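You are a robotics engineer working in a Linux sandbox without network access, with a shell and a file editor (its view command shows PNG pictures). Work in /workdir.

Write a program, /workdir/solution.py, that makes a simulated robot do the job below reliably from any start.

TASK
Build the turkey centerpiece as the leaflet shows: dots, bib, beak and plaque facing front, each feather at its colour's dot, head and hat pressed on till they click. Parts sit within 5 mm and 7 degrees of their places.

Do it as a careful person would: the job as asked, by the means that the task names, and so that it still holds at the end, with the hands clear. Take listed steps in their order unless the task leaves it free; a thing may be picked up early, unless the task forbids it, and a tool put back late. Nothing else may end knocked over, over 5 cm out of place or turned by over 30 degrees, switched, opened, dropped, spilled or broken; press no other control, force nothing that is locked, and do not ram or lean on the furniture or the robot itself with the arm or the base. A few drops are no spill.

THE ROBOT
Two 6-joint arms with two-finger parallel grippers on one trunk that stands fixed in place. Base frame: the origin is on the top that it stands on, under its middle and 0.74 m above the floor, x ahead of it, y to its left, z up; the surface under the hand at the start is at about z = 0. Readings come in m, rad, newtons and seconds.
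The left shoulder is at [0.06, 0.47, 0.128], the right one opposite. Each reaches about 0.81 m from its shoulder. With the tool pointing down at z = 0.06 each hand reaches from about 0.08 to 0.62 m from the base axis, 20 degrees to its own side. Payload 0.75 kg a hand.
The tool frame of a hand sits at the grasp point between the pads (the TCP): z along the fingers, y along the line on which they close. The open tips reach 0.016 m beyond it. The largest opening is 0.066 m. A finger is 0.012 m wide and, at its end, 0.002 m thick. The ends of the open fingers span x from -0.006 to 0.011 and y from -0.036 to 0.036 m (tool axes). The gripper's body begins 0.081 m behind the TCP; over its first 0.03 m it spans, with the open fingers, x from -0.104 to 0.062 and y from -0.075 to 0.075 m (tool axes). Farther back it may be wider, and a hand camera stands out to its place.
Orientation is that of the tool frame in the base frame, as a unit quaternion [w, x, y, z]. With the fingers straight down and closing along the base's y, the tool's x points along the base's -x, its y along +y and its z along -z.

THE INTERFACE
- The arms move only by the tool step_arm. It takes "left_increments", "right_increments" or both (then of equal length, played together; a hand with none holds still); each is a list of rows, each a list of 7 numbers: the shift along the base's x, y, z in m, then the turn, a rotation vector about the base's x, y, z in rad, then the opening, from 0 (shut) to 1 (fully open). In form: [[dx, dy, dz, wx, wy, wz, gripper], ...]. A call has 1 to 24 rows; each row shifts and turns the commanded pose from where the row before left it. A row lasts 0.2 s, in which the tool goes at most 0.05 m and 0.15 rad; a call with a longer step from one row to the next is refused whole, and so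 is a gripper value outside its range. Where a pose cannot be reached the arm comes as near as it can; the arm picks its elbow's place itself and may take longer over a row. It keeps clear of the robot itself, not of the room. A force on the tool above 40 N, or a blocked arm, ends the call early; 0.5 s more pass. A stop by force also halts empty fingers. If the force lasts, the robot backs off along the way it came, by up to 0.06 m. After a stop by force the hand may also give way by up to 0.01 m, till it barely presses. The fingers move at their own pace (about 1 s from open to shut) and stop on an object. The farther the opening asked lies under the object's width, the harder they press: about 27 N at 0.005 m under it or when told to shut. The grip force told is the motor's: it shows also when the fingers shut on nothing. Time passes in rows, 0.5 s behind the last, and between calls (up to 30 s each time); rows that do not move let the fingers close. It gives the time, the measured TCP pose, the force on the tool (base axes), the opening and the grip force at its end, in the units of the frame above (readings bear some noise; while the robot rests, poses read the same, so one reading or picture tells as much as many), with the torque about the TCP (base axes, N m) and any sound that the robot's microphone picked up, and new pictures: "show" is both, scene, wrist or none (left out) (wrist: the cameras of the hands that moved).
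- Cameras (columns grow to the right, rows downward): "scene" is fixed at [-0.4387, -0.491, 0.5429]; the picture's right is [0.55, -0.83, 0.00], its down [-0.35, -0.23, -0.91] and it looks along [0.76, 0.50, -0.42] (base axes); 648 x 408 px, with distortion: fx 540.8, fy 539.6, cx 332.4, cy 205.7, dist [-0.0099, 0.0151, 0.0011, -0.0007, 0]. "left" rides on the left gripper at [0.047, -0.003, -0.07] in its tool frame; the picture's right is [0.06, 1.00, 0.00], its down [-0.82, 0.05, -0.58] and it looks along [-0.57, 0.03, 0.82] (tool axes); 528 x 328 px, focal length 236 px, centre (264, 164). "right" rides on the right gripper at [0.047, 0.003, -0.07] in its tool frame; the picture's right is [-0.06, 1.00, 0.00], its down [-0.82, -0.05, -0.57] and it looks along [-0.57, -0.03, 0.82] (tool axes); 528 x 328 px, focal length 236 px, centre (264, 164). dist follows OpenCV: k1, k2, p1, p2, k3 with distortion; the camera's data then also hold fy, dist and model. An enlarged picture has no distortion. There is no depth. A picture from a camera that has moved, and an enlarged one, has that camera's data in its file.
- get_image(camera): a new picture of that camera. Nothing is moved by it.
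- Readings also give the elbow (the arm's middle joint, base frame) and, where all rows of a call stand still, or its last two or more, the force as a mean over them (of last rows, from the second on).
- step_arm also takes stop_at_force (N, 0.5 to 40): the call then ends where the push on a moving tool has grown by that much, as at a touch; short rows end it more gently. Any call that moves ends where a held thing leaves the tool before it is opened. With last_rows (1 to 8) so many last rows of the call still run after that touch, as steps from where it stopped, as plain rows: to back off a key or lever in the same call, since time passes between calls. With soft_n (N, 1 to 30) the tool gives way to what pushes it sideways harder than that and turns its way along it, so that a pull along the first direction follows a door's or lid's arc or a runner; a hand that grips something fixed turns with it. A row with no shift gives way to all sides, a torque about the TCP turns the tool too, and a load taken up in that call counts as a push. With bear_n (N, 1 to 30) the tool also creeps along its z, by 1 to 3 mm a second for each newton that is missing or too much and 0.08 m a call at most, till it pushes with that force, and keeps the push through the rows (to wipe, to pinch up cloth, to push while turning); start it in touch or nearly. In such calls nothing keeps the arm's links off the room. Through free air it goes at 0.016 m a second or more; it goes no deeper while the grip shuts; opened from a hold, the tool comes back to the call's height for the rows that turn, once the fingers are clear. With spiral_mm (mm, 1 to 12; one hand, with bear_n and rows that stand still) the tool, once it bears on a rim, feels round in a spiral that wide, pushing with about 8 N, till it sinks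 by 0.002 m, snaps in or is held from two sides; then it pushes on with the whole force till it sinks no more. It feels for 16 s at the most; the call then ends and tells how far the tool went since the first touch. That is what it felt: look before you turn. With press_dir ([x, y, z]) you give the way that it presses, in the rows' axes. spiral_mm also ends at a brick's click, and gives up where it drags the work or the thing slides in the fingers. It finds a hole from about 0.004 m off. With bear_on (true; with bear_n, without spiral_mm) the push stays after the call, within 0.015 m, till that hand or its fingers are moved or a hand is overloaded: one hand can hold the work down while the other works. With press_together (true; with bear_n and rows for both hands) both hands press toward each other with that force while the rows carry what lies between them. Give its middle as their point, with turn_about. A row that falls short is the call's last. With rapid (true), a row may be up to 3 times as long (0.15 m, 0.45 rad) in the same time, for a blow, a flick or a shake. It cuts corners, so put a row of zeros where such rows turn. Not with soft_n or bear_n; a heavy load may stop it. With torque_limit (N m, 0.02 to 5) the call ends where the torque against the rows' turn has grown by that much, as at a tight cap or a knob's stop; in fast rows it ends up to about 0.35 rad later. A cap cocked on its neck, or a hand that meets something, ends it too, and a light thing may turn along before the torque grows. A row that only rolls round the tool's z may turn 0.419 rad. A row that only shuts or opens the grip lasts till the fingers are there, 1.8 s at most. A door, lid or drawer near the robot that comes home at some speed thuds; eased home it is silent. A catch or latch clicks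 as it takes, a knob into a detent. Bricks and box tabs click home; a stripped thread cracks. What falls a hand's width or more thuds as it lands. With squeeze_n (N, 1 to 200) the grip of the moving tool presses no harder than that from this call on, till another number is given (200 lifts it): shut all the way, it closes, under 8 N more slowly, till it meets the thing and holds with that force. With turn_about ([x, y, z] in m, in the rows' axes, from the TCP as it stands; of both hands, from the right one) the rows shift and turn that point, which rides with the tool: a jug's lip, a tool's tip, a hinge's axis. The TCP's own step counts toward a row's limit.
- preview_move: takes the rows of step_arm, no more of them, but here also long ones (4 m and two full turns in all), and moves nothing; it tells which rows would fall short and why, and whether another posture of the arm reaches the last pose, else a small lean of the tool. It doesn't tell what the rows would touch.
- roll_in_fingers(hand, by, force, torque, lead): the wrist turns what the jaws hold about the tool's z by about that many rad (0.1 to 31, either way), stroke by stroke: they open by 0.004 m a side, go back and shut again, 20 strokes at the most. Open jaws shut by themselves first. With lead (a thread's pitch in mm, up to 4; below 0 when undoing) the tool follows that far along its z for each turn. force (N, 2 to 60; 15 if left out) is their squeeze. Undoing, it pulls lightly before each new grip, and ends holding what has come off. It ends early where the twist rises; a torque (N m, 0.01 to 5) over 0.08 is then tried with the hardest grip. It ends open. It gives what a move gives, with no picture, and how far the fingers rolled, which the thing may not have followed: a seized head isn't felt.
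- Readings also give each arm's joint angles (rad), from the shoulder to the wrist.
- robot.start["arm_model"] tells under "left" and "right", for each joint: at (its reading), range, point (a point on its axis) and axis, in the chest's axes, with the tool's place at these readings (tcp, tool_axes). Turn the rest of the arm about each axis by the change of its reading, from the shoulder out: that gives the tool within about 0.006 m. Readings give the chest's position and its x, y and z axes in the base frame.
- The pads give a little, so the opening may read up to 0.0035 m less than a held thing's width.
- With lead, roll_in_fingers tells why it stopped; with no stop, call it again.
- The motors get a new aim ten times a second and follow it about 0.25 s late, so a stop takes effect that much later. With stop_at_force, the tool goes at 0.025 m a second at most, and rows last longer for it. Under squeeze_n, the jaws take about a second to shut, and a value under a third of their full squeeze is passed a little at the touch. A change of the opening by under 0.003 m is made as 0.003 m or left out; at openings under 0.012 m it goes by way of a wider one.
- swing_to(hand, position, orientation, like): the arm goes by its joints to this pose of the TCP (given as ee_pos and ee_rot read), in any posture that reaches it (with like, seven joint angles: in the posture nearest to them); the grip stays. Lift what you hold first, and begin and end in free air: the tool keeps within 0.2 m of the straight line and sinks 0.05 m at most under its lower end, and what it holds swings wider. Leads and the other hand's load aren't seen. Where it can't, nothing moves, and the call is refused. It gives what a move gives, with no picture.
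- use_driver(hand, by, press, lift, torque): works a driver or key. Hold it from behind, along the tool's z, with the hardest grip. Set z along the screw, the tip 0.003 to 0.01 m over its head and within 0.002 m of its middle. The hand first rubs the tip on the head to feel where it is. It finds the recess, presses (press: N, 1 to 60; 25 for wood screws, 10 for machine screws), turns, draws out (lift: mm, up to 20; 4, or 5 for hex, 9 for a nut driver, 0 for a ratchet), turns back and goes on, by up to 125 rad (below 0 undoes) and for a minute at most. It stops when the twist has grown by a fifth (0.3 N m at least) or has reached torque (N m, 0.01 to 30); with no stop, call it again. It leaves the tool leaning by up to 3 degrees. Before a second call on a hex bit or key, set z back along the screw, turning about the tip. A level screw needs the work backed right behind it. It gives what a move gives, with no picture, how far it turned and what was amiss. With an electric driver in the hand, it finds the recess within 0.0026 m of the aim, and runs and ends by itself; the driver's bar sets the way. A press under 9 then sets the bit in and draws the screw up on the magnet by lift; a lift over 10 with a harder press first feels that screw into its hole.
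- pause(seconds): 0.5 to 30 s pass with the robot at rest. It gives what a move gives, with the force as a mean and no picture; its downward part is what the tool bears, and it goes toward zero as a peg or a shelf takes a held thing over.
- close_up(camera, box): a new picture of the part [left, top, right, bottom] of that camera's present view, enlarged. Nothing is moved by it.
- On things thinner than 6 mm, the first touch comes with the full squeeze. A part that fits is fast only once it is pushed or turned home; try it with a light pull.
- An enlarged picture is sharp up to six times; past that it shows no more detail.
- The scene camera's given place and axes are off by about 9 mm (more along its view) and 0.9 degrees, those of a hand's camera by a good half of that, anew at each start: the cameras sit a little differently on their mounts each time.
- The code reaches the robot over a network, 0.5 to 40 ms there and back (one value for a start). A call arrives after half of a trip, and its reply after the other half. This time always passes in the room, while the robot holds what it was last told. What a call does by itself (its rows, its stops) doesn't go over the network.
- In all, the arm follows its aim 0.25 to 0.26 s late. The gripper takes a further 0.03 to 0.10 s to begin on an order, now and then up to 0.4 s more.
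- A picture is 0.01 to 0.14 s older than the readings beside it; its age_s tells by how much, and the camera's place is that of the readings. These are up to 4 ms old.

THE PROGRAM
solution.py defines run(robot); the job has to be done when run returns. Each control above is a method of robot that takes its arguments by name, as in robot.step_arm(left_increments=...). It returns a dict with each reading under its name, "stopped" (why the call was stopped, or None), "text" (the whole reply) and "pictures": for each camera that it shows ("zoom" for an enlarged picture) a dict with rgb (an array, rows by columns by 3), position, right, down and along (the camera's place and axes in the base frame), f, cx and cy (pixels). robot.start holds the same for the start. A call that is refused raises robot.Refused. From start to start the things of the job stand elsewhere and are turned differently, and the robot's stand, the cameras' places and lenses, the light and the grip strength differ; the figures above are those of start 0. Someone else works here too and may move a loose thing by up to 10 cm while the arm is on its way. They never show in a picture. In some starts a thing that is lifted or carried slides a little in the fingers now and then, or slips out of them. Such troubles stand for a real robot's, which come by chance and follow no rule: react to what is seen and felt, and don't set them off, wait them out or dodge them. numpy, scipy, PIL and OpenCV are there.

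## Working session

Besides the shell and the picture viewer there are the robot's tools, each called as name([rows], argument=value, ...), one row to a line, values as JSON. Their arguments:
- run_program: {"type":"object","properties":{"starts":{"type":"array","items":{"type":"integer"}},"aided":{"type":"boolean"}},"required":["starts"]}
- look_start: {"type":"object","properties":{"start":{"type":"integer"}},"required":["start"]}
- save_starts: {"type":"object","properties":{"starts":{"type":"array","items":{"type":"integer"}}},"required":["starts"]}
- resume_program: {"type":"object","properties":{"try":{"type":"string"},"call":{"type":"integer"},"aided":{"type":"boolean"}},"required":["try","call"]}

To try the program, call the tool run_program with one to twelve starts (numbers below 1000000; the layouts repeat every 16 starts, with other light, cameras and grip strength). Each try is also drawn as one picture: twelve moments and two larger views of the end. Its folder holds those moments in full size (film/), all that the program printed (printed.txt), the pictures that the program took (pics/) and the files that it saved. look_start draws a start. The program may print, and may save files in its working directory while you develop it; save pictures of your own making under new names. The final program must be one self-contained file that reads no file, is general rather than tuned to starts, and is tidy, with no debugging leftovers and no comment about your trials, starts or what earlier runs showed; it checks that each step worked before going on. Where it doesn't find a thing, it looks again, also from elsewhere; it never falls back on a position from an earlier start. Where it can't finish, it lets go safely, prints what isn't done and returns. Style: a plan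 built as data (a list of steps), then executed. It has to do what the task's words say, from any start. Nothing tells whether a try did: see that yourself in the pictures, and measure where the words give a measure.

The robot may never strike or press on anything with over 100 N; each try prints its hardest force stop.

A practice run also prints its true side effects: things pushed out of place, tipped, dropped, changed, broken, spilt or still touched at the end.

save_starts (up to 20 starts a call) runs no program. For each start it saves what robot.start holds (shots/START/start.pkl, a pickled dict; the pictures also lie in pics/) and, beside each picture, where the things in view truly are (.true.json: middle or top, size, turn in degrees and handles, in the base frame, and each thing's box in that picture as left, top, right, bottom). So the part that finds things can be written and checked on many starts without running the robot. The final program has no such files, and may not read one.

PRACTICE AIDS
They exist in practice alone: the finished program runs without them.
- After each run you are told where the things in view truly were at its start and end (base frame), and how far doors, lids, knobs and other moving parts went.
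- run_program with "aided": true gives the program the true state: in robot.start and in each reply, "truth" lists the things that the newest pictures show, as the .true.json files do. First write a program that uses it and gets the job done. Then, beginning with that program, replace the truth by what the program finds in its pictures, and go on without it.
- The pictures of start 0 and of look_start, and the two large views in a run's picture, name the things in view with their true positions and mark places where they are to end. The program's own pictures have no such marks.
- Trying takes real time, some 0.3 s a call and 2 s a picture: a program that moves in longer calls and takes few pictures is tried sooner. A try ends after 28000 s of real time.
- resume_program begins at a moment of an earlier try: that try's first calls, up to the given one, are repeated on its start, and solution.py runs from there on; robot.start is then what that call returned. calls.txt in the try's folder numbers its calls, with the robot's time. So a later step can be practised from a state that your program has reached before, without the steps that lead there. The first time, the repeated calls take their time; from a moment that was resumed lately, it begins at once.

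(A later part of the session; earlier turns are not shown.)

```bash
cd /workdir && cat src/62_calibration.py src/64_search.py src/70_grips.py
```

```text
# ---------------------------------------------------------------- learning how the readings err

def sighting(view, found, place, angle):
    """A fitted pose in its camera's frame, and the weights for a miss from it."""
    axes = np.kron(np.eye(2), view.camera[:3, :3].T)
    cov = axes @ found.cov @ axes.T + spread(place, angle)
    return inverse(view.camera) @ found.pose, np.linalg.cholesky(np.linalg.inv(cov)).T


def shaky(view, pose, place, angle):
    """Covariance of a thing's pose as seen by a camera whose own pose is only known so well."""
    arm = lever(pose[:3, 3] - view.camera[:3, 3])
    return arm @ spread(place, angle) @ arm.T


def adjust(room, sightings):
    """Sets both arms' flaws and the plinth's pose so as to explain the sightings best.
    A sighting is (arm, posture, pose seen, weights): of the plinth, or without a posture of the fingers."""
    plinth = room.things["plinth"]
    guess = plinth.pose if plinth.known else np.eye(4)

    def misses(values):
        for arm, flaws in zip(room.arms, values[:-3].reshape(2, -1)):
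            arm.set_flaws(flaws * FLAW_SIZES)
        pose = shift(*(guess[:2, 3] + values[-3:-1] * 0.01)) @ turn(EZ, heading(guess) + values[-1] * 0.03)
        if plinth.known:
            plinth.put(pose)
        rows = [values[:-3], values[-3:] * 0.01]
        for arm, joints, seen, weights in sightings:
            expected = inverse(arm.mount) if joints is None else inverse(arm.tool_at(joints) @ arm.mount) @ pose
            rows.append(weights @ offset(seen, expected))
        return np.concatenate(rows)

    first = np.r_[np.concatenate([arm.flaws / FLAW_SIZES for arm in room.arms]), 0, 0, 0]
    return misses(least_squares(misses, first, loss="soft_l1", f_scale=2.5, ftol=1e-3, diff_step=None).x)


def sight_fingers(room, arm):
    """Sightings of the arm's own fingertips, half shut and wide open."""
    sightings = []
    for opening in (WIDE_OPEN, 26 * MM):
        arm.open_to(opening)
        shape = hand_shape(round(arm.opening, 4))
        view = room.look(arm, carry(arm.pose, shape.solids[0].points[:4] * [[[1, 1, 1]], [[1, -1, 1]]]).reshape(-1, 3), 45)
        found = fit(view, shape, arm.pose, shaky(view, arm.pose, 5 * MM, 0.5 * DEG), rounds=5)
        if found.support > 0.7:
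            sightings.append((arm, None, *sighting(view, found, 0.4 * MM, 0.3 * DEG)))
    arm.open_to(WIDE_OPEN)
    return sightings


def varied(postures, first, count):
    """So many of the postures, as unlike as can be, in an order that makes the way short."""
    postures, chosen = np.array(postures), [first]
    for _ in range(count):
        chosen.append(postures[cdist(postures, chosen).min(1).argmax()])
    for k in range(1, count):
        chosen[k:] = sorted(chosen[k:], key=lambda joints: travel(chosen[k - 1], joints))
    return chosen[1:]


def sight_plinth(room, arm, sightings):
    """Adds sightings of the plinth from many postures of one arm, learning from each."""
    plinth, missed = room.things["plinth"], 0
    postures = room.viewpoints(arm, plinth.middle, (0.4, 0.47), (48, 62, 76))
    postures = room.clear_postures(arm, postures, arm.partner.parts())
    for count, joints in enumerate(varied(list(postures), arm.joints, 8)):
        room.go(arm, joints)
        rough = count - missed < 3
        view = room.look(arm, carry(plinth.pose, plinth.shape.points), 40 if rough else 12)
        found = room.sight(view, plinth, shaky(view, plinth.pose, 6 * MM, (3 if rough else 1.2) * DEG))
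        if found.support > 0.7:
            sightings.append((arm, arm.joints, *sighting(view, found, 0.5 * MM, 0.1 * DEG)))
            adjust(room, sightings)
        else:
            missed += 1
        if missed > 2:
            plinth.forget()
            raise Setback("the plinth is no longer where it was seen")


# ---------------------------------------------------------------- finding things

TURNS_TO_TRY = {"plinth": 2, "fan": 2, "plaque": 2, "body": 72, "head": 72}


def upright(place, angle):
    """Covariance of the pose of a thing that stands on the table."""
    return spread([place, place, 1 * MM], [0.4 * DEG, 0.4 * DEG, angle])


def paint_map(room, view, thing):
    """For every other pixel: 1 where it looks like the thing, -1 where not, 0 where something known is in the way."""
    tones, coarse = tone(view.colours(pixel_grid(view, 2), 0.8)), pixel_grid(view, 6)
    like = np.max([likeness(tones, solid.paint) for solid in thing.shape.solids if solid.outlined], axis=0)
    like = like / (like + likeness(tones, "table") + 0.2)
    gaps = np.ones((2 * int(30 * thing.shape.radius) + 1,) * 2, np.uint8)
    like = cv2.morphologyEx(like, cv2.MORPH_CLOSE, gaps)
    if thing.kind == "leaflet":
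        printed = cv2.morphologyEx(tones[..., 0], cv2.MORPH_BLACKHAT, np.ones((7, 7), np.uint8)) / 0.15
        like *= cv2.morphologyEx(np.clip(printed - 0.5, 0, 1), cv2.MORPH_CLOSE, gaps)
    depth = trace(view, coarse.reshape(-1, 2), room.standing([thing]) + view.arms)[0].reshape(coarse.shape[:2])
    hidden = cv2.dilate(cv2.resize(np.isfinite(depth).astype(np.uint8), like.shape[::-1]), np.ones((5, 5), np.uint8))
    return np.where(hidden, 0, 2.5 * like - 1)


def covered(view, chart, points):
    """The paint map's values at each row of points, weighted by the area of the picture that each stands for."""
    pixels, depth = view.project(points)
    x, y = np.moveaxis(pixels - pixels.mean(1, keepdims=True), -1, 0)
    area = np.sqrt(np.maximum(x.var(1) * y.var(1) - (x * y).mean(1) ** 2, 0))
    share = np.maximum(depth, 0.1) ** -3
    share *= np.minimum(area, 8000)[:, None] / 100 / share.mean(1, keepdims=True)
    return share * cv2.remap(chart, (pixels / 2 - 0.5).astype(np.float32), None, cv2.INTER_LINEAR)


def spot(room, views, thing, allowed):
    """The pose on the table at which the thing covers most of its own colours in the views, or None.
    allowed tells which of an array of places come into question. A leaflet is taken to face the robot."""
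    shape, maps = thing.shape, [paint_map(room, view, thing) for view in views]

    def scores(trials):
        places = (trials[:, :1] + 1j * trials[:, 1:2]) + np.exp(1j * trials[:, 2:]) * (shape.probes[:, :2] @ [1, 1j])
        points = np.stack(np.broadcast_arrays(places.real, places.imag, shape.probes[:, 2]), -1)
        values = np.hstack([covered(view, chart, points) for view, chart in zip(views, maps)])
        readable = (thing.kind != "leaflet") | (np.sin(trials[:, 2] - np.arctan2(trials[:, 1], trials[:, 0])) < -0.3)
        return np.where(allowed(trials[:, :2]) & readable, values.sum(1) / (abs(values).sum(1) + 10) ** 0.3, -1)

    seeds = np.vstack([view.table_points(pixel_grid(view, 2)[chart > 0.2], shape.centre[2])
                       for view, chart in zip(views, maps)])
    seeds = seeds[allowed(seeds[:, :2])]
    if len(seeds) < 10:
        return None
    for width, count in ((1, 4000), (0.6, 2000), (0.3, 1000), (0.12, 700), (0.05, 500)):
        scatter = np.array([shape.radius / 3, shape.radius / 3, 3 * width]) * width
        trials = seeds[room.random.integers(len(seeds), size=count)] + room.random.normal(size=(count, 3)) * scatter
        merits = scores(trials)
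        seeds = trials[np.argsort(-merits)[:count // 40]]
    return shift(*seeds[0, :2]) @ turn(EZ, seeds[0, 2]) if merits.max() > 2 else None


def survey(room):
    """Whole pictures from above that between them show all of the table; other ones at each call."""
    places = box(range(40, 720, 40), range(-620, 640, 40), (20,))
    wanted, views = np.ones(len(places)), []
    for arm in room.free_arms:
        room.park(arm.partner)
        side = np.sign(arm.shoulder[1, 3])
        postures = [joints for target in box((200, 450), (100 * side, 420 * side), (0,))
                    for joints in room.viewpoints(arm, target, (0.43,), (65, 80))]
        postures = room.clear_postures(arm, room.random.permutation(postures), arm.partner.parts())
        postures = list(itertools.islice(postures, 80))
        shown = np.array([in_sight(view, places, view.arms) / (1 + (cdist(places, [view.camera[:3, 3]])[:, 0] / 0.55) ** 6)
                          for view in (room.bare_view(arm, joints) for joints in postures)])
        for _ in range(4):
            best = (shown @ wanted / (1 + 0.3 * travel(arm.joints, postures))).argmax()
            room.peer(arm, postures[best])
            views.append(room.look(arm))
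            wanted *= 1 - 0.7 * shown[best]
    return views


def go_and_see(room, thing, pose, tried, elevations=(45, 58, 72), frontal=False):
    """Takes a free hand to where its camera shows a thing at this pose well, and returns that arm.
    It shuns the directions in tried, and adds the new one."""
    middle, marks, reach = carry(pose, thing.shape.centre), carry(pose, thing.shape.probes), 0.2 + thing.shape.radius
    flat = thing.kind in ("fan", "plaque", "holder", "feather")
    others, ranked, best = room.standing(room.load_of(thing)), [], (-np.inf,)
    for arm in room.free_arms:
        for joints in room.viewpoints(arm, middle, (reach, reach + 0.06, reach + 0.12), elevations):
            away = (arm.tool_at(joints) @ arm.mount)[:3, 3] - middle
            facing = -unit(away) @ pose[:3, 1]
            merit = (2 * facing if frontal else flat * abs(facing)) - 2 * np.linalg.norm(away) + room.whim()
            merit -= 0.3 * travel(arm.joints, joints) + sum(np.exp(4 * (unit(away) @ way - 1)) for way in tried)
            ranked.append((merit, arm, joints, unit(away)))
    obstacles = {arm: Obstacles(others + [(thing.shape, pose)] + arm.partner.parts(arm.partner.rest)) for arm in room.arms}
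    for merit, arm, joints, way in sorted(ranked, key=lambda entry: -entry[0]):
        if merit > best[0] and arm.is_clear(joints, obstacles[arm], room.floor):
            view = room.bare_view(arm, joints)
            merit -= 2 * np.mean(~in_sight(view, marks, others + view.arms[:3]))
            best = max(best, (merit, arm, joints, way), key=lambda entry: entry[0])
    if len(best) == 1:
        raise Setback(f"no hand can get a view of the {thing.name}")
    _, arm, joints, way = best
    tried.append(way)
    room.park(arm.partner)
    room.peer(arm, joints)
    return arm


def recognise(room, view, thing, guess):
    """The best fit of a standing thing to a whole view, anywhere near the guess; None if nothing there is like it."""
    rough = spot(room, [view], thing, lambda places: cdist(places, [guess[:2, 3]])[:, 0] < 0.13)
    if rough is None:
        return None
    doubt = upright(2 * MM + thing.shape.radius / 12, 8 * DEG) + shaky(view, rough, 1 * MM, room.camera_doubt)
    fits = [fit(view, thing.shape, rough @ turn(EZ, angle * DEG), doubt, room.scenery([thing]))
            for angle in ((0, -15, 15, 90) if thing.kind in ("plinth", "holder", "leaflet") else (0,))]
    return max(fits, key=lambda found: found.support)


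def identify(room, thing, guess):
    """Has a close look at where a thing seems to be. Tells whether it is there, and if so puts it down as known."""
    turns, readable = TURNS_TO_TRY.get(thing.kind, 1), thing.kind == "leaflet"
    tried, unsure = [], 0
    while len(tried) < 2 + min(unsure, 3):
        arm = go_and_see(room, thing, guess, tried, frontal=readable)
        found = recognise(room, room.look(arm), thing, guess)
        if found is None:
            return False
        view = room.look(arm, carry(found.pose, thing.shape.points), 20)
        found, sure = room.sight(view, thing, upright(2 * MM, 2 * DEG) + shaky(view, guess, 0, 0.3 * DEG), found.pose), True
        if len(room.load_of(thing)) > 1:
            found.pose = min(found.pose, found.pose @ turn(EZ, np.pi), key=lambda pose: apart(pose, thing.last_seen)[1])
        elif turns > 1:
            pose, sure = face_front(view, thing.shape, found.pose, room.scenery([thing]), turns)
            found = room.sight(view, thing, upright(2 * MM, (10 if turns > 2 else 2) * DEG), pose)
        if sure and found.support > (0.85 if readable else 0.6):
            thing.put(level(found.pose))
            return True
        if found.support > 0.45:
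            guess, unsure = level(found.pose), unsure + 1
    return False


def find(room, thing, views):
    """Finds a thing near where it last was, or else in the views of the whole table, which it renews if need be."""
    if thing.last_seen is not None and identify(room, thing, level(thing.last_seen)):
        return
    for _ in range(3):
        views[:] = views or survey(room)
        refuted = [(9, 9)]
        for _ in range(3):
            guess = spot(room, views, thing, lambda places: on_table(places) & (cdist(places, refuted).min(1) > 0.08))
            if guess is None:
                break
            if identify(room, thing, guess):
                return
            refuted.append(guess[:2, 3])
        views.clear()
    raise Setback(f"the {thing.name} is nowhere to be seen")


def find_feathers(room, feathers):
    """Finds which slot of the holder each of the feathers stands in, and how it leans."""
    holder, tried = room.things["holder"], []
    blade = box((-7, 0, 7), (0,), range(50, 105, 9))
    while feathers:
        if len(tried) == 4:
            holder.forget()
            raise Setback(f"the {feathers[0].name} is not in the holder")
        arm = go_and_see(room, holder, holder.pose, tried, (50, 60))
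        view = room.look(arm, carry(holder.pose, box((-120, 120), (-65, 65), (0, 125))))
        options = []
        for pose in (holder.pose, holder.pose @ turn(EZ, np.pi)):
            slots = [pose @ shift(x, y, 6 * MM) for x, y in HOLDER_SLOTS]
            tones = tone(view.colours(view.project(np.array([carry(slot, blade) for slot in slots]))[0]))
            match = np.array([likeness(tones, feather.shape.solids[0].paint).mean(1) for feather in feathers])
            places = linear_sum_assignment(-match)[1]
            options.append((match[range(len(feathers)), places].sum(), [slots[place] for place in places]))
        for feather, slot in zip(feathers, max(options, key=lambda option: option[0])[1]):
            feather.put(slot, holder)
        for feather in feathers:
            found = room.sight(view, feather, spread([2 * MM, 2 * MM, 1 * MM], 4 * DEG))
            feather.put(found.pose, holder) if found.support > 0.55 else feather.forget()
        feathers = [feather for feather in feathers if not feather.known]


def find_missing(room):
    """Finds all that isn't known, the big things first."""
    views = []
    for thing in room.things.values():
        if thing.local is None and thing.kind != "feather":
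            find(room, thing, views)
        if thing.kind == "holder":
            find_feathers(room, [other for other in room.things.values() if other.kind == "feather" and not other.known])


def calibrate(room):
    """Learns how each arm's readings err, from looks at its own fingers and at the plinth."""
    plinth, sightings = room.things["plinth"], []
    for arm in room.arms:
        room.rise(arm)
    for arm in room.arms:
        room.park(arm.partner)
        postures = room.viewpoints(arm, np.array([0.3, 0.15 * np.sign(arm.shoulder[1, 3]), 0]), (0.42,), (75,))
        room.go(arm, min(room.clear_postures(arm, postures, arm.partner.parts()), key=lambda q: travel(q, arm.joints)))
        room.look(arm)
        sightings += sight_fingers(room, arm)
    adjust(room, sightings)
    find(room, plinth, [])
    for arm in sorted(room.arms, key=lambda arm: -travel(arm.joints, arm.rest)):
        room.park(arm.partner)
        sight_plinth(room, arm, sightings)
    if np.percentile(abs(adjust(room, sightings)), 90) > 3:
        plinth.forget()
        raise Setback("the looks at the plinth do not agree")
    room.camera_doubt = 0.4 * DEG


# ---------------------------------------------------------------- where to hold a part

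ALL_ROUND = range(0, 360, 15)
FACES = (90, 270)
FINGER_ROOM = 8 * MM


@dataclass
class Grip:
    """The tool's pose in a part's frame, the part's width there, and how much this hold is to be shunned."""
    pose: np.ndarray
    width: float
    fault: float

    @property
    def gape(self):
        return min(self.width + 2 * FINGER_ROOM, WIDE_OPEN)


def pinches(point, width, azimuths, lean, overlap, fault=0.0):
    """Grips that close level on a point, the fingers leaning by up to so many degrees
    and their tips reaching overlap beyond it. Lengths are in millimetres."""
    grips = []
    for azimuth, angle in itertools.product(azimuths, range(-lean, lean + 1, 10)):
        across = bearing(azimuth * DEG, 0)
        along = carry(turn(across, angle * DEG), -EZ)
        pose = pointing(along, across, np.array(point) * MM) @ shift(-3 * MM, 0, (overlap - 16) * MM)
        grips.append(Grip(pose, width * MM, fault + (angle / 90) ** 2))
    return grips


GRIPS = {
    "plinth": pinches((0, 29.2, 28), 33.5, FACES, 20, 4) + pinches((0, -35, 28), 37, FACES, 20, 4, 0.3),
    "fan": pinches((0, 0, 62), 18.6, FACES, 40, 12),
    "feather": pinches((0, 0, 88), 7.1, FACES, 50, 12),
    "body": pinches((0, 0, 79), 19.2, ALL_ROUND, 50, 4),
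    "head": pinches((0, 0, 16), 38, (0, 15, 30, 150, 165, 180, 195, 210, 330, 345), 50, 8),
    "hat": pinches((0, 0, 15), 25.3, ALL_ROUND, 50, 6),
    "plaque": [grip for x in (-45, -30, 0, 30, 45) for grip in pinches((x, 0, 27), 12, FACES, 50, 6, abs(x) / 150)],
}


def stand_off(tool):
    """Where the tool waits before it goes in, and after it has let go."""
    return shift(z=15 * MM) @ tool @ shift(z=-47 * MM)


def way_in(tool):
    return [stand_off(tool), tool @ shift(z=-22 * MM), tool]


def lift_height(thing):
    return (45 if thing.kind == "feather" else 30) * MM


def best_of(room, thing, options):
    """The best option that the arm can reach with room to spare, or None.
    An option is (arm, grip, the tool poses that it takes, ...)."""
    obstacles, ranked, best = Obstacles(room.standing([thing])), [], (-np.inf, None)
    for option in options:
        arm, grip, tools = option[:3]
        postures = list(itertools.takewhile(lambda joints: joints is not None, (arm.joints_for(t, 0.03) for t in tools)))
        if len(postures) == len(tools):
            ranked.append((4 * min(0.25, *map(leeway, postures)) - grip.fault + room.whim(), postures, option))
    for merit, postures, option in sorted(ranked, key=lambda entry: -entry[0]):
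        if merit + 1 <= best[0]:
            break
        gap = 12 * MM
        for joints in postures:
            if gap > 2.5 * MM:
                gap = min(gap, option[0].margins(joints, obstacles, option[1].gape)[0])
        if gap > 2.5 * MM and merit + gap / (12 * MM) > best[0]:
            best = merit + gap / (12 * MM), option
    return best[1]


def ways_to_carry(room, thing, start, goals, depth):
    """Options for taking a thing at one pose and setting it down at any of the goals, so deep."""
    for arm, grip in itertools.product(room.arms, GRIPS[thing.kind]):
        taking = [start @ shift(z=lift_height(thing)) @ grip.pose, *way_in(start @ grip.pose)]
        if all(arm.joints_for(tool, 0.03) is not None for tool in taking):
            for goal in goals:
                above = goal @ shift(z=depth + 20 * MM) @ grip.pose
                yield arm, grip, [above, *way_in(goal @ grip.pose), *taking], goal
```

```bash
cd /workdir && cat src/72_handling.py src/74_aligning.py src/76_seating.py
```

```text
# ---------------------------------------------------------------- taking, moving and letting go

def recheck(room, arm, thing, doubt):
    """Corrects a standing thing's pose by a look from where the arm is."""
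    tilt = (4 if thing.kind == "feather" else 0.4) * DEG
    view = room.look(arm, carry(thing.pose, thing.shape.points), 20)
    found = room.sight(view, thing, spread([doubt, doubt, 1 * MM], [tilt, tilt, 3 * DEG]))
    if found.support < 0.55:
        base = thing.base
        thing.forget()
        if base and base.kind == "holder":
            base.forget()
        raise Setback(f"the {thing.name} is not where it was")
    thing.put(found.pose, thing.base)


def approach(room, arm, thing, tool, opening):
    """Brings the fingers to just short of a tool pose, given in the thing's frame, looking on the way."""
    room.park(arm.partner)
    arm.open_to(opening)
    room.go(arm, arm.reach(stand_off(thing.pose @ tool)))
    recheck(room, arm, thing, 4 * MM)
    arm.glide(way_in(thing.pose @ tool)[1])
    recheck(room, arm, thing, 1.5 * MM)


def take(room, arm, thing, grip):
    approach(room, arm, thing, grip.pose, grip.gape)
    arm.settle(thing.pose @ grip.pose)
    arm.open_to(0)
    arm.held, arm.hold, thing.taken_from = thing, grip, (thing.pose, thing.base)
    thing.put(arm.pose @ inverse(grip.pose), arm)
    if not arm.grips:
        let_go(arm, thing.taken_from[1])
        raise Setback(f"the fingers did not close on the {thing.name}")


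def lift(arm):
    """Draws the held part straight out of whatever it stands in."""
    arm.glide(shift(*arm.held.pose[:3, 2] * lift_height(arm.held)) @ arm.pose)


def draw_back(arm):
    for tool in way_in(arm.pose)[1::-1]:
        arm.glide(tool)


def let_go(arm, base=None):
    """Opens the fingers, leaves what they held to its new base, and draws back."""
    thing, arm.held = arm.held, None
    thing.put(thing.pose, base)
    arm.open_to(arm.hold.gape)
    draw_back(arm)


def set_down(room, arm, pose, base=None):
    """Stands the held part at a pose, and lets go."""
    thing = arm.held
    tool = pose @ inverse(thing.local)
    room.go(arm, arm.reach(shift(z=40 * MM) @ tool))
    arm.settle(shift(z=(24 if base else 8) * MM) @ tool)
    arm.glide(shift(z=-2 * MM) @ tool, 2.5 * MM, touching=True, push=1)
    let_go(arm, base)
    thing.put(pose, base)


def stopover(room, thing, goals, depth):
    """A way to carry a part to a free place on the table from which a hand can take it on to one of the goals."""
    obstacles = Obstacles(room.standing([thing]))
    for x, y, yaw in room.random.uniform((0.15, -0.35, -np.pi), (0.48, 0.3, np.pi), (400, 3)):
        place = shift(x, y) @ turn(EZ, yaw)
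        if (obstacles.gap(carry(shift(z=30 * MM) @ place, thing.shape.skin)) > 29 * MM
                and obstacles.gap(carry(place, thing.shape.skin[thing.shape.skin[:, 2] > 15 * MM])) > 15 * MM
                and best_of(room, thing, ways_to_carry(room, thing, place, goals, depth))):
            option = best_of(room, thing, ways_to_carry(room, thing, thing.pose, [place], 0))
            if option:
                return option
    raise Setback(f"no hand can carry the {thing.name} to its place")


def pick_up(room, thing, goals, depth):
    """Takes a part by a hold that lets it be set at one of the goals. Returns the arm and that goal."""
    if thing.base in room.arms:
        arm = thing.base
        return arm, max(goals, key=lambda goal: leeway(joint_angles(inverse(arm.base) @ goal @ inverse(thing.local))))
    for _ in range(3):
        direct = best_of(room, thing, ways_to_carry(room, thing, thing.pose, goals, depth))
        if direct is None and thing.kind == "feather":
            break
        arm, grip, _, goal = direct or stopover(room, thing, goals, depth)
        take(room, arm, thing, grip)
        lift(arm)
        if direct:
            return arm, goal
        set_down(room, arm, goal)
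    raise Setback(f"no hand can carry the {thing.name} to its place")


# ---------------------------------------------------------------- lining a held part up with its place

def watch_posts(room, arm, base, hover, tools):
    """Two postures from which the other arm sees the held part at hover and its base, from different sides.
    They leave room for the working arm at the given tool poses."""
    watcher, thing = arm.partner, arm.held
    spot = hover[:3, 3]
    working = [arm.parts(arm.reach(tool)) + [(thing.shape, tool @ thing.local)] for tool in tools]
    pair = [(thing.shape, hover), (base.shape, base.pose)]
    hiders = arm.parts(arm.reach(hover @ inverse(thing.local))) + room.standing([thing, base])
    marks = [carry(pose, shape.skin) for shape, pose in pair]
    marks = np.vstack([room.random.permutation(points[cdist(points, [spot])[:, 0] < 70 * MM])[:20] for points in marks])
    postures = room.viewpoints(watcher, spot, (0.22, 0.29), (22, 34, 46))
    rated = []
    for joints in room.clear_postures(watcher, postures, itertools.chain(*working), 0.1):
        view = room.bare_view(watcher, joints)
        away = view.camera[:3, 3] - spot
        depth = trace(view, view.project(marks)[0], hiders + watcher.parts(joints, WIDE_OPEN)[:1])[0]
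        shown = np.mean(depth > np.linalg.norm(marks - view.camera[:3, 3], axis=1))
        slant = 1 - abs(unit(away)[2] - 0.55) - 0.4 * (unit(away) @ hover[:3, 0]) ** 4
        ease = 1 + 0.3 * min(leeway(joints), 0.3) - 0.1 * travel(watcher.joints, joints) + room.whim()
        rated.append((joints, unit(away), shown ** 2 * slant * ease / np.sqrt(np.linalg.norm(away))))
    if not rated:
        raise Setback(f"the {watcher.side} arm finds no place to watch from")
    postures, ways, merits = map(np.array, zip(*rated))
    pairs = np.outer(merits, merits) * (0.1 + np.sqrt(np.maximum(1 - (ways @ ways.T) ** 2, 0)))
    chosen = sorted(np.unravel_index(pairs.argmax(), pairs.shape), key=lambda index: merits[index])
    return postures[chosen]


def compare(room, camera_arm, thing, base, cov):
    """Corrects the thing's pose, known to within cov, by a picture that shows it along with its base.
    Returns the new covariance, or None if the picture does not show both."""
    near = carry(base.pose, base.shape.skin)
    near = near[cdist(near, [thing.pose[:3, 3]])[:, 0] < thing.shape.radius + 45 * MM]
    view = room.look(camera_arm, np.r_[carry(thing.pose, thing.shape.points), near])
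    wobble = spread(1 * MM, (1.2 if base.kind in ("body", "head") else 0.6) * DEG)
    anchor = room.sight(view, base, shaky(view, base.pose, 1.5 * MM, 0.4 * DEG) + wobble)
    if anchor.support < 0.35:
        return None
    seen_base, arm = anchor.pose @ inverse(base.pose), lever(thing.pose[:3, 3] - base.pose[:3, 3])
    sight_line = np.r_[thing.pose[:3, 3] - view.camera[:3, 3], 0, 0, 0]
    noise = arm @ anchor.cov @ arm.T + np.outer(sight_line, sight_line) * 0.006 ** 2
    found = room.sight(view, thing, 1.5 * (cov + noise) + spread(0.8 * MM, 0.6 * DEG), seen_base @ thing.pose)
    if found.support < 0.7:
        wide = cov + spread(4 * MM, 5 * DEG)
        farther = room.sight(view, thing, wide + noise, seen_base @ thing.pose)
        if farther.support > max(found.support + 0.12, 0.6):
            found, cov = farther, wide
    if found.support < 0.35:
        return None
    noise += found.cov
    gain = cov @ np.linalg.inv(cov + noise + spread(0.1 * MM, 0.15 * DEG))
    thing.put(nudge(thing.pose, gain @ offset(thing.pose, inverse(seen_base) @ found.pose)), thing.base)
    return cov - gain @ cov


# ---------------------------------------------------------------- putting a held part into its seat

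@dataclass
class Seat:
    """A part's pose on its base, how deep it goes in, and in how many turns it looks the same.
    foot gives the half sizes of a sharp-edged foot; a part without one has a lead-in of its own."""
    part: str
    base: str
    pose: np.ndarray
    depth: float
    turns: int = 1
    foot: tuple = ()
    clicks: bool = False

    def goals(self, room):
        return [room.things[self.base].pose @ self.pose @ turn(EZ, 2 * np.pi * k / self.turns) for k in range(self.turns)]

    def nearest_goal(self, room):
        return min(self.goals(room), key=lambda goal: apart(goal, room.things[self.part].pose)[1])

    def miss(self, room):
        """The step from the seat to the part, in the seat's axes."""
        return offset(np.eye(4), inverse(self.nearest_goal(room)) @ room.things[self.part].pose)

    def holds(self, room):
        """Whether the part is in the seat. One that clicks may still stand proud, and be turned."""
        miss = self.miss(room)
        height, angles = (self.depth, miss[3:5]) if self.clicks else (3 * MM, miss[3:])
        return np.linalg.norm(miss[:2]) < 4 * MM and miss[2] < height and np.linalg.norm(angles) < 7 * DEG


def entry(seat, signs):
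    """A part's poses, seen from its seat: those that lead up to the rim, and those within it.
    A sharp foot dips one corner in, slantwise, finds the two walls there, and then comes upright."""
    if not seat.foot:
        inside = seat.depth - (3 if seat.clicks else 7) * MM
        return [shift(z=seat.depth + height * MM) for height in (12, 8, 4)], [shift(z=inside)]
    foot, press = np.array(seat.foot) * MM, 1.3 * MM
    lean = np.minimum(np.arcsin(2.25 * MM / foot), 15 * DEG)
    tilted = turn(EY, signs[0] * lean[0]) @ turn(EX, -signs[1] * lean[1]) @ shift(*(-foot * signs))
    poses = [shift(*(signs * (foot + np.minimum(-foot * np.sin(lean) - height, press))), seat.depth + height) @ tilted
             for height in np.array([11, 7, 3, -5.5]) * MM]
    return poses[:3], [poses[3], shift(*(signs * press), seat.depth - 5.5 * MM), shift(*(signs * press), 1 * MM)]


def track_plinth(room, arm, doubt=4 * MM):
    """Follows the plinth, which slides a little when a part is pushed into it. Tells whether it was seen."""
    plinth = room.things["plinth"]
    view = room.look(arm, carry(plinth.pose, plinth.shape.points), 15 + doubt / MM)
    cov = shaky(view, plinth.pose, 1 * MM, 0.3 * DEG) + spread([doubt, doubt, 0], [0, 0, doubt / 0.11])
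    found = room.sight(view, plinth, cov)
    if found.support > 0.45:
        plinth.put(level(found.pose))
    return found.support > 0.45


class Seating:
    """One arm fits the part that it holds into a slot while the other watches."""

    def __init__(self, room, arm, seat, goal):
        self.room, self.arm, self.watcher, self.seat = room, arm, arm.partner, seat
        self.part, self.base = room.things[seat.part], room.things[seat.base]
        self.local = inverse(self.base.pose) @ goal
        self.cov = self.hover = self.above = self.within = self.posts = None

    @property
    def goal(self):
        return self.base.pose @ self.local

    @property
    def miss(self):
        """Where the part is, seen from its seat."""
        return (inverse(self.goal) @ self.part.pose)[:3, 3]

    def tool_for(self, pose):
        return self.goal @ pose @ inverse(self.part.local)

    def draw_near(self):
        """Chooses the way into the seat and the places to watch from, and brings the part over the seat."""
        room, arm, seat = self.room, self.arm, self.seat
        corners = itertools.product((-1, 1), repeat=2) if seat.foot else [(1, 1)]
        ways = [entry(seat, np.array(signs)) for signs in corners]
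        options = [(arm, arm.hold, [self.tool_for(pose) for pose in above + within], above, within)
                   for above, within in ways]
        tools, self.above, self.within = (best_of(room, self.part, options) or options[0])[2:]
        self.hover = self.above.pop(0)
        self.posts = watch_posts(room, arm, self.base, self.goal @ self.hover,
                                 [tools[0], tools[3], *way_in(self.tool_for(np.eye(4)))])
        room.go(arm, arm.reach(self.tool_for(shift(z=8 * MM) @ self.hover)))
        arm.glide(self.tool_for(self.hover))

    def check(self, arm):
        cov = compare(self.room, arm, self.part, self.base, self.cov)
        self.cov = self.cov if cov is None else cov
        return cov is not None

    def line_up(self, slide, twist, pivot):
        """Measures the part against its base from two sides and from the hand that holds it, given how far
        it may have slid, twisted and pivoted between the pads. Tells whether it was seen well enough."""
        to_part = lever(self.part.pose[:3, 3] - self.arm.pose[:3, 3])
        self.cov = spread(slide, twist) + to_part @ spread(0, [0, pivot, 0], self.arm.pose[:3, :3]) @ to_part.T
        seen = 0
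        for post in sorted(self.posts, key=lambda joints: travel(joints, self.watcher.joints)):
            self.room.peer(self.watcher, post)
            seen += self.check(self.watcher)
        return seen + self.check(self.arm) > 1

    def insert(self):
        """Leads the part past the rim and pushes it down; tells whether it got there."""
        for pose in self.above:
            self.arm.glide(self.tool_for(pose))
        for pose in self.within:
            self.arm.glide(self.tool_for(pose), 2.5 * MM, touching=True)
        for beyond in (2, 5, 8) if self.miss[2] < self.seat.depth - 3 * MM else ():
            aside = np.clip(self.miss[:2], -2.5 * MM, 2.5 * MM)
            self.arm.glide(self.tool_for(shift(*aside, -beyond * MM)), 2.5 * MM, touching=True)
            if self.miss[2] < 1.5 * MM:
                break
        return self.miss[2] < 3.5 * MM and np.linalg.norm(self.miss[:2]) < 6 * MM

    def back_off(self):
        way_out = self.goal[:3, 2] * (self.hover[2, 3] - self.miss[2])
        self.arm.glide(shift(*way_out) @ self.arm.pose, 4 * MM, touching=True)
        self.arm.glide(self.tool_for(self.hover))
        track_plinth(self.room, self.watcher)

    def fit_part(self):
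        self.draw_near()
        for failures in range(3):
            if not self.arm.grips:
                raise Setback(f"the {self.part.name} has slipped out of the fingers")
            if self.line_up(3 * MM, (5 if self.seat.clicks else 2) * DEG, (4 if failures else 2) * DEG):
                if self.insert():
                    return
                self.back_off()
            elif not track_plinth(self.room, self.watcher, 10 * MM):
                self.room.things["plinth"].forget()
                raise Setback("the plinth is not where it was")
        raise Setback(f"the {self.part.name} does not go into its place")


class PegSeating(Seating):
    """The same for a part that goes on a peg, as far as a light push takes it."""

    def sight_base(self, pose):
        view = self.room.look(self.watcher, carry(pose, self.base.shape.points), 20)
        cov = shaky(view, pose, 0.5 * MM, 0.2 * DEG) + spread([1 * MM, 1 * MM, 4 * MM], 1 * DEG)
        return self.room.sight(view, self.base, cov, pose)

    def base_follows(self):
        """Gives the part a tug too short to pull its base out of the plinth, and tells whether that rises too."""
        before = self.sight_base(self.base.pose)
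        self.arm.glide(shift(z=6 * MM) @ self.arm.pose, 2.5 * MM, touching=True)
        after = self.sight_base(before.pose)
        sight_line = unit(self.base.middle - (self.watcher.pose @ self.watcher.mount)[:3, 3])
        upward = EZ - sight_line[2] * sight_line
        rise = (carry(after.pose, self.base.shape.centre) - carry(before.pose, self.base.shape.centre)) @ upward
        return rise / upward[2] > 1.3 * MM

    def insert(self):
        arm, depth, clicks = self.arm, self.seat.depth, self.room.line.clicks
        arm.glide(self.tool_for(shift(z=depth + 6 * MM)))
        arm.settle(self.tool_for(shift(z=depth + 2.5 * MM)), tries=6)
        inside = self.tool_for(self.within[0])
        for push in (1, 3, 6):
            arm.glide(inside, 2.5 * MM, touching=True, push=push)
        arm.follow([arm.joints], touching=True, push=1)
        if self.room.line.clicks > clicks or self.miss[2] < depth - 3.5 * MM:
            return True
        self.line_up(1.5 * MM, 2 * DEG, 2 * DEG)
        if self.miss[2] + 0.4 * np.linalg.norm(self.miss[:2]) < depth + 0.3 * MM:
            return True
        caught = self.base_follows()
        if caught:
            arm.glide(inside, 2.5 * MM, touching=True, push=6)
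            arm.follow([arm.joints], touching=True, push=1)
        return caught


def examine(room, seat, arm=None, enough=None):
    """Measures a part that stands free against its base, from ever new sides, till it is seen to be right.
    The first look is from where the given arm is. Tells whether the part was seen at all."""
    part, base = room.things[seat.part], room.things[seat.base]
    cov, tried, seen = spread(2.5 * MM, np.array([3, 3, 10 if seat.clicks else 3]) * DEG), [], 0
    for _ in range(4):
        arm = arm or go_and_see(room, part, part.pose, tried, (30, 42, 55), bool(part.shape.tells))
        narrowed = compare(room, arm, part, base, cov)
        cov, seen, arm = cov if narrowed is None else narrowed, seen + (narrowed is not None), None
        sure = seen and (seat.turns > 2 or cov[5, 5] < (2.5 * DEG) ** 2)
        if seen > 2 or sure and (enough or seat.holds)(room):
            break
    return seen > 0


def mount(room, seat):
    """Carries a part to its seat, fits it, lets go, and makes sure that it sits there."""
    part, base = room.things[seat.part], room.things[seat.base]
    if part.base is base and seat.holds(room):
        return
    arm, goal = pick_up(room, part, seat.goals(room), seat.depth)
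    clicks = room.line.clicks
    seating = (PegSeating if seat.clicks else Seating)(room, arm, seat, goal)
    seating.fit_part()
    let_go(arm, base)
    part.put(goal @ shift(z=min(seating.miss[2], 6 * MM) * seat.clicks), base)
    part.clicked = room.line.clicks > clicks
    track_plinth(room, arm.partner)
    if not examine(room, seat, arm.partner):
        part.forget()
        raise Setback(f"the {part.name} is gone from its place")
    if not seat.holds(room):
        raise Setback(f"the {part.name} does not sit right")
    if not seat.clicks:
        part.put(seat.nearest_goal(room), base)
```

```bash
cd /workdir && cat src/77_pressing.py src/78_plinth.py src/80_plan.py dev/hooks.py dev/full.py
```

```text
# ---------------------------------------------------------------- pressing a part on till it clicks

def upright_hold(room, part, grips):
    """The arm and the grip with which to press on a part from straight above."""
    options = [(arm, replace(grip, fault=30 * grip.fault), way_in(part.pose @ grip.pose))
               for arm in room.arms for grip in grips]
    option = best_of(room, part, options)
    if option is None:
        raise Setback(f"no hand can press on the {part.name}")
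    return option[:2]


def bear_down(room, arm, tool):
    """Pushes down at a tool pose, ever harder, till something clicks; tells whether it did."""
    clicks = room.line.clicks
    for push in range(4, 37, 4):
        arm.follow([arm.reach(tool)], touching=True, push=push)
        if room.line.clicks > clicks or np.linalg.norm(offset(tool, arm.pose)[:2]) > 6 * MM:
            break
    arm.follow([arm.joints], touching=True)
    return room.line.clicks > clicks


def press_head(room, seat):
    """Takes the head by its peg, turns its beak to the front, and presses it home."""
    head, body = room.things[seat.part], room.things[seat.base]
    if not head.clicked:
        mount(room, seat)

    def faces_front(_):
        return abs(seat.miss(room)[5]) < 3 * DEG

    for _ in range(4):
        if head.clicked and faces_front(room):
            head.put(seat.nearest_goal(room) @ turn(EZ, seat.miss(room)[5]), body)
            return
        miss = seat.miss(room)
        arm, grip = upright_hold(room, head, pinches((0, 0, 39), 5, ALL_ROUND, 10, 2.3))
        take(room, arm, head, grip)
        try:
            arm.glide(head.pose @ turn(EZ, -miss[5]) @ grip.pose, touching=True)
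            head.clicked = head.clicked or bear_down(room, arm, shift(z=-miss[2]) @ arm.pose)
        finally:
            let_go(arm, body)
        head.put(seat.nearest_goal(room) @ shift(z=0 if head.clicked else miss[2]), body)
        if not examine(room, seat, enough=faces_front):
            head.forget()
            raise Setback("the head is gone from its place")
    raise Setback("the head does not click home with its beak to the front")


def press_hat(room, seat):
    """Presses on the hat's crown with shut fingers."""
    hat, crown = room.things[seat.part], room.things[seat.part].shape.points[:, 2].max()
    if not hat.clicked:
        mount(room, seat)
        arm, grip = upright_hold(room, hat, pinches((0, 0, crown / MM), -16, ALL_ROUND, 10, -1))
        approach(room, arm, hat, grip.pose, 0)
        arm.settle(shift(z=3 * MM) @ hat.pose @ grip.pose)
        hat.clicked = bear_down(room, arm, shift(z=-2 * MM) @ hat.pose @ grip.pose)
        draw_back(arm)
        examine(room, seat)
    if not hat.clicked or not seat.holds(room):
        raise Setback("the hat does not click home")
    hat.put(seat.nearest_goal(room), room.things[seat.base])


# ---------------------------------------------------------------- turning the plinth to where it can be worked on

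def rim_of(thing):
    """Points all round the sides of a block."""
    corners = oblong(*thing.shape.points[:, :2].max(0) / MM, z=20)
    return np.vstack([np.linspace(a, b, 40) for a, b in zip(corners, np.roll(corners, -1, 0))])


def workable(room, pose, seats):
    """Whether every part could be brought into its seat if the plinth stood at this pose."""
    kept = {thing: (thing.base, thing.local) for thing in room.things.values()}
    room.things["plinth"].put(pose)
    try:
        for seat in seats:
            part, goals = room.things[seat.part], seat.goals(room)
            start = part.pose if part.kind == "feather" else goals[0]
            if not best_of(room, part, ways_to_carry(room, part, start, goals, seat.depth)):
                return False
            part.put(goals[0], room.things[seat.base])
        return True
    finally:
        for thing, (base, local) in kept.items():
            thing.base, thing.local = base, local


def work_places(room):
    """Free poses for the plinth, the handiest first: its back to the left arm, and near to both arms."""
    plinth, shoulder = room.things["plinth"], room.arms[0].shoulder[:2, 3]
    obstacles, rim = Obstacles(room.standing([plinth])), rim_of(plinth)
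    places = itertools.product(np.arange(0.42, 0.58, 0.01), np.arange(-77, -46, 2), np.arange(-10, 11, 5))

    def awkwardness(place):
        distance, azimuth, angle = place
        return max(distance - 0.49, 0.3 * (0.49 - distance)) + (0.08 * abs(azimuth + 59) + 0.11 * abs(angle)) * DEG

    for distance, azimuth, angle in sorted(places, key=awkwardness):
        pose = shift(*(shoulder + distance * bearing(azimuth * DEG, 0)[:2])) @ turn(EZ, (azimuth + 90 + angle) * DEG)
        if obstacles.gap(carry(pose, rim)) > 12 * MM:
            yield pose


def slide_path(room, thing, goal):
    """Poses along a clear way over the table from the thing's place to the goal, or None."""
    obstacles, start, rim = Obstacles(room.standing([thing])), level(thing.pose), rim_of(thing)
    ends = np.array([[*pose[:2, 3], heading(pose)] for pose in (start, goal)])
    ends[1, 2] = ends[0, 2] + offset(start, goal)[5]
    wanted = min(11 * MM, obstacles.gap(carry(start, rim)) - 1 * MM)
    for boldness in np.linspace(0.2 * min(room.setbacks, 1), 1, 600):
        stops = np.array([ends[0], *ends + room.random.normal(size=(2, 3)) * [0.06, 0.06, 0.3] * boldness, ends[1]])
        if boldness > 0.5 and room.random.random() < 0.5:
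            stops[2:, 2] -= 2 * np.pi * np.sign(ends[1, 2] - ends[0, 2])
        path = [shift(x, y) @ turn(EZ, yaw) for a, b in zip(stops, stops[1:])
                for x, y, yaw in np.linspace(a, b, int(np.linalg.norm((b - a) * [1, 1, 0.13]) / (8 * MM)) + 2)[1:]]
        if all(obstacles.gap(carry(pose, rim)) > wanted for pose in room.random.permutation(path)):
            return path
    return None


def slide(room, thing, path):
    """Slides a thing along as much of the path as one hold allows."""
    obstacles = Obstacles(room.standing([thing]))

    def stretch(arm, grip):
        postures = []
        for tool in [stand_off(thing.pose @ grip.pose)] + [pose @ grip.pose for pose in path]:
            joints = arm.joints_for(tool, 0.06)
            if joints is None or arm.margins(joints, obstacles, grip.gape)[0] < 6 * MM:
                break
            if postures and abs(joints - postures[-1]).max() > 1 or arm.joints_for(stand_off(tool), 0.03) is None:
                break
            postures.append(joints)
        return postures[1:]

    holds = [(arm, grip, stretch(arm, grip)) for arm in room.arms for grip in GRIPS[thing.kind]]
    arm, grip, postures = max(holds, key=lambda hold: len(hold[2]) * (1 - hold[1].fault / 3 + room.whim() / 3))
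    if not postures:
        raise Setback(f"no hand can slide the {thing.name}")
    take(room, arm, thing, grip)
    try:
        arm.follow(np.array(postures), touching=True)
        end = path[len(postures) - 1]
        miss = offset(level(thing.pose), end)
        arm.glide(nudge(end, miss) @ grip.pose, touching=True)
    finally:
        let_go(arm)
        thing.put(level(thing.pose))


def place_plinth(room, seats):
    """Slides the plinth, stretch by stretch, till all of its seats are within reach."""
    plinth = room.things["plinth"]
    places = (pose for pose in itertools.islice(work_places(room), 120) if workable(room, pose, seats))
    ways = ((pose, slide_path(room, plinth, pose)) for pose in itertools.islice(places, 10))
    goal, path = next((way for way in ways if way[1]), (None, None))
    for _ in range(6):
        if path is None:
            break
        distance, angle = apart(plinth.pose, goal)
        if distance < 16 * MM and angle < 7 * DEG and workable(room, plinth.pose, seats):
            return
        slide(room, plinth, path)
        track_plinth(room, go_and_see(room, plinth, plinth.pose, []), 10 * MM)
        path = slide_path(room, plinth, goal)
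    raise Setback("the plinth cannot be brought to a place where it can be worked on")


# ---------------------------------------------------------------- the plan, and carrying it out

TRIES_PER_STEP = 5


@dataclass
class Step:
    job: str
    action: object
    arguments: tuple = ()


def inspect(room, seats):
    """Looks the finished turkey over, part by part."""
    plinth = room.things["plinth"]
    arm = go_and_see(room, plinth, plinth.pose, [], (35, 45), frontal=True)
    track_plinth(room, arm)
    amiss = [seat.part for seat in seats if not (examine(room, seat, arm) and seat.holds(room))]
    if amiss:
        raise Setback("out of place: " + ", ".join(amiss))


def clear_hands(room):
    for arm in room.arms:
        room.park(arm)


def make_plan():
    """The leaflet's steps in its order, with what has to come before and after them."""
    fan = Seat("fan", "plinth", shift(0, 56 * MM, 21 * MM), 11 * MM, foot=(66, 9.3))
    feathers = [Seat(f"{colour} feather", "fan", fan_spoke(colour) @ shift(z=43 * MM), 23 * MM, turns=2)
                for colour in ("yellow", "green", "orange", "red", "purple", "teal", "pink")]
    body = Seat("body", "plinth", shift(0, -2 * MM, 21 * MM), 11 * MM, foot=(20, 14))
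    head = Seat("head", "body", shift(z=84 * MM), 7 * MM, clicks=True)
    hat = Seat("hat", "head", shift(z=35.7 * MM), 7 * MM, turns=24, clicks=True)
    plaque = Seat("plaque", "plinth", shift(0, -60 * MM, 21 * MM), 11 * MM, foot=(60, 6))
    seats = [fan, *feathers, body, head, hat, plaque]
    return [
        Step("learn how the arms and cameras err", calibrate),
        Step("find the kit", find_missing),
        Step("turn the plinth to where both hands reach it", place_plinth, (seats,)),
        *[Step(f"fit the {seat.part}", mount, (seat,)) for seat in (fan, *feathers, body)],
        Step("set the head on", mount, (head,)),
        Step("press the head home", press_head, (head,)),
        Step("set the hat on", mount, (hat,)),
        Step("press the hat home", press_hat, (hat,)),
        Step("fit the plaque", mount, (plaque,)),
        Step("look the turkey over", inspect, (seats,)),
        Step("take the hands away", clear_hands),
    ]


def free_hands(room, keep_feathers):
    """After a setback: gets the hands clear of the work, and puts back what they hold."""
    for arm in room.arms:
        if arm.held and not arm.grips:
            arm.held.forget()
            arm.held = None
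        if arm.margins(arm.joints, room.obstacles(arm), arm.opening)[0] < 8 * MM:
            with suppress(Setback):
                lift(arm) if arm.held else draw_back(arm)
        arm.take_command()
        if arm.held and not (keep_feathers and arm.held.kind == "feather"):
            set_down(room, arm, *arm.held.taken_from)


def carry_out(room, step):
    """Does one step, afresh after each setback; tells whether it got done."""
    for room.setbacks in range(TRIES_PER_STEP):
        try:
            if room.setbacks:
                free_hands(room, keep_feathers=True)
                if step.action is not calibrate:
                    find_missing(room)
            step.action(room, *step.arguments)
            return True
        except Setback as setback:
            print(f"Setback at '{step.job}': {setback}.")
    return False


def run(robot):
    room, plan = Room(robot), make_plan()
    undone = list(itertools.dropwhile(lambda step: carry_out(room, step), plan))
    if undone:
        with suppress(Setback):
            free_hands(room, keep_feathers=False)
        with suppress(Setback):
            clear_hands(room)
    print("Not done: " + "; ".join(step.job for step in undone) if undone else "The turkey is built.")


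# ======== dev hooks
import pickle, time
np.set_printoptions(precision=2, suppress=True, linewidth=220)
DEV = dict(views=[], calls=0, truth={}, log=[], t0=time.time())
NAMES = {'turkey plinth':'plinth','tail fan':'fan','turkey body':'body','turkey head':'head','pilgrim hat':'hat','thanks plaque':'plaque','feather holder':'holder','turkey leaflet':'leaflet'}
LOG = open('dev.txt', 'w')
def say(*a):
    print('[%d]' % DEV['calls'], *a, file=LOG, flush=True)
def note_truth(r):
    for t in r.get('truth', []) or []:
        DEV['truth'][NAMES.get(t['name'], t['name'])] = t
class Spy:
    def __init__(s, robot):
        s.r = robot; s.start = DEV["start"] = robot.start; s.Refused = robot.Refused; note_truth(robot.start)
    def __getattr__(s, n):
        f = getattr(s.r, n)
        def call(**a):
            r = f(**a); DEV['calls'] += 1; DEV['last'] = r; note_truth(r)
            if 'left_ft_force' in r: DEV['felt'] = r
            DEV['log'].append((n, a, {k: v for k, v in r.items() if k not in ('pictures', 'text')}))
            return r
        return call
def true_pose(name):
    t = DEV['truth'][name]
    P = shift(*t['centre'][:2], t['foot_top_z'][0]) @ turn(EZ, t['yaw'] * DEG)
    return P @ shift(y=5 * MM) if name == 'head' else P
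_look = Room.look
def look(self, arm, *a, **k):
    v = _look(self, arm, *a, **k)
    v.rec = dict(call=DEV['calls'], side=arm.side, camera=v.camera, gains=arm.gains, f=v.focal, cx=v.picture['cx'], cy=v.picture['cy'], joints=arm.joints,
                 things={n: t.pose for n, t in self.things.items() if t.known}, arms=[(b.opening, [p for _, p in b.parts()]) for b in self.arms], fits=[],
                 truth=DEV['last'].get('truth'), why=DEV.get('why'))
    DEV['views'].append(v.rec)
    return v
Room.look = look
_sight = Room.sight
def sight(self, view, thing, cov, pose=None):
    f = _sight(self, view, thing, cov, pose); p = thing.pose if pose is None else pose
    view.rec['fits'].append((thing.name, p, cov, f.pose, f.cov, f.support, f.count)); e = offset(p, f.pose)
    if not DEV.get('quiet'): say('   sight', thing.name, view.rec['side'], 'sup %.2f n %d' % (f.support, f.count), e[:3] / MM, e[3:] / DEG)
    return f
Room.sight = sight
_follow=Arm.follow
def follow(arm,path,touching=False,push=0.):
    q0,sag=arm.joints,arm.sag;h=_follow(arm,path,touching,push)
    DEV.setdefault('moves',[]).append(dict(call=DEV['calls'],side=arm.side,q0=q0,path=path,q=arm.joints,sag=sag,touching=touching,held=arm.held and arm.held.kind));return h
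Arm.follow=follow
def dump():
    pickle.dump(DEV.get('moves'),open('moves.pkl','wb'))
    pickle.dump(DEV['views'], open('views.pkl', 'wb')); pickle.dump((DEV['log'], DEV['truth']), open('log.pkl', 'wb'))
    say('cpu %.0f s, wall %.0f s' % (time.process_time(), time.time() - DEV['t0']))
run2=run
def run(robot):
    try: run2(Spy(robot))
    except Setback as e: say('SETBACK', e); print('SETBACK', e)
    finally: dump()
# dev: logging around the real program
DEV['quiet']=1
def t2(n):
    t=DEV['truth'].get(n)
    return '%s %s y%s t%s'%(n.split()[0],[round(1000*x) for x in t['centre']],t['yaw'],t['tilt']) if t else ''
def mm(e): return np.r_[e[:3]/MM,e[3:]/DEG].round(1)
def logged(owner,name,after=None,before=None):
    f=owner[name] if isinstance(owner,dict) else getattr(owner,name)
    def g(*a,**k):
        if before: say(*before(*a,**k))
        try: r=f(*a,**k)
        except Setback as e:
            if not getattr(e,'said',0): say('!! SETBACK in',name,':',e);e.said=1
            raise
        if after: say(*after(r,*a,**k))
        return r
    owner.__setitem__(name,g) if isinstance(owner,dict) else setattr(owner,name,g)
G_=globals()
logged(G_,'carry_out',before=lambda room,step:('== %s'%step.job,'t %.0f cpu %.0f'%(DEV.get('felt',{}).get('t',0),time.process_time())))
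logged(G_,'identify',lambda r,room,t,g:(' identify',t.name,g[:2,3],r,'sup %.2f'%(DEV['views'][-1]['fits'][-1][5] if DEV['views'][-1]['fits'] else -1)))
logged(G_,'take',lambda r,room,arm,t,g:(' took',t.name,arm.side,'lean %.0f op %.1f'%(np.degrees(np.arccos(-g.pose[2,2])),arm.opening/MM)))
logged(G_,'recheck',lambda r,room,arm,t,d:('   recheck sup %.2f'%DEV['views'][-1]['fits'][-1][5],mm(offset(*DEV['views'][-1]['fits'][-1][1:4:2]))))
logged(G_,'set_down',lambda r,room,arm,p,b=None:(' set down',p[:2,3]))
logged(G_,'slide',before=lambda room,t,path:(' slide',len(path),mm(offset(t.pose,path[-1]))[[0,1,5]],'to',path[-1][:2,3]))
logged(G_,'track_plinth',lambda r,room,arm,*a:('   plinth sup %.2f'%DEV['views'][-1]['fits'][-1][5],mm(offset(*DEV['views'][-1]['fits'][-1][1:4:2]))[[0,1,5]]))
logged(G_,'examine',lambda r,room,seat,*a,**k:(' examine',seat.part,r,mm(seat.miss(room)),t2(seat.part)))
logged(G_,'bear_down',lambda r,room,arm,tool:(' bear',r,arm.side,mm(offset(tool,arm.pose))[:3]))
for n in('mount','press_head','press_hat','place_plinth','calibrate','find_missing','free_hands','inspect','clear_hands'): logged(G_,n)
for c in(Seating,PegSeating): logged(c,'insert',lambda r,s:(' insert',s.part.kind,'IN' if r else 'OUT',mm(s.seat.miss(s.room)),t2(s.part.name)))
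logged(PegSeating,'base_follows',lambda r,s:('   follows',r,t2(s.base.name)))
logged(PegSeating,'line_up',lambda r,s,*a:('   lined',r,(s.miss/MM).round(1),t2(s.part.name),t2(s.base.name)))
_compare=compare
def compare(room,arm,thing,base,cov):
    p=thing.pose;c=_compare(room,arm,thing,base,cov);R=p[:3,:3];e=offset(p,thing.pose);F=DEV['views'][-1]['fits']
    say('   cmp',arm.side[0],'sup',*['%.2f'%f[5] for f in F],*((mm(np.r_[e[:3]@R,e[3:]@R]),) if c is not None else ['FAILED']));return c
_dump=dump
def dump():
    try:
        P={'plinth':true_pose('plinth')};T=Room(type('R',(),dict(start=DEV['start']))).things;out=[];bad=0
        for s in make_plan()[2].arguments[0]:
            P[s.part]=G=P[s.base]@s.pose;t=DEV['truth'][s.part];d=(np.array(t['centre'])-carry(G,T[s.part].shape.centre))@G[:3,:3]/MM
            lean=abs(COLOURS.index(s.part.split()[0])-3)*20 if 'feather' in s.part else 0
            y=0 if s.part=='hat' else (t['yaw']-heading(G)/DEG+180/s.turns)%(360/s.turns)-180/s.turns
            ok=np.linalg.norm(d)<5 and abs(y)<7 and abs(t['tilt']-lean)<7;bad+=not ok
            out.append('%s%s %.1f/%.0f/%d'%('' if ok else '**',s.part[:3],np.linalg.norm(d),y,t['tilt']-lean))
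        say('VERDICT','BAD' if bad else 'OK',*out);print('BAD' if bad else 'OK',*out)
    except KeyError as e: say('no truth',e)
    _dump()
```

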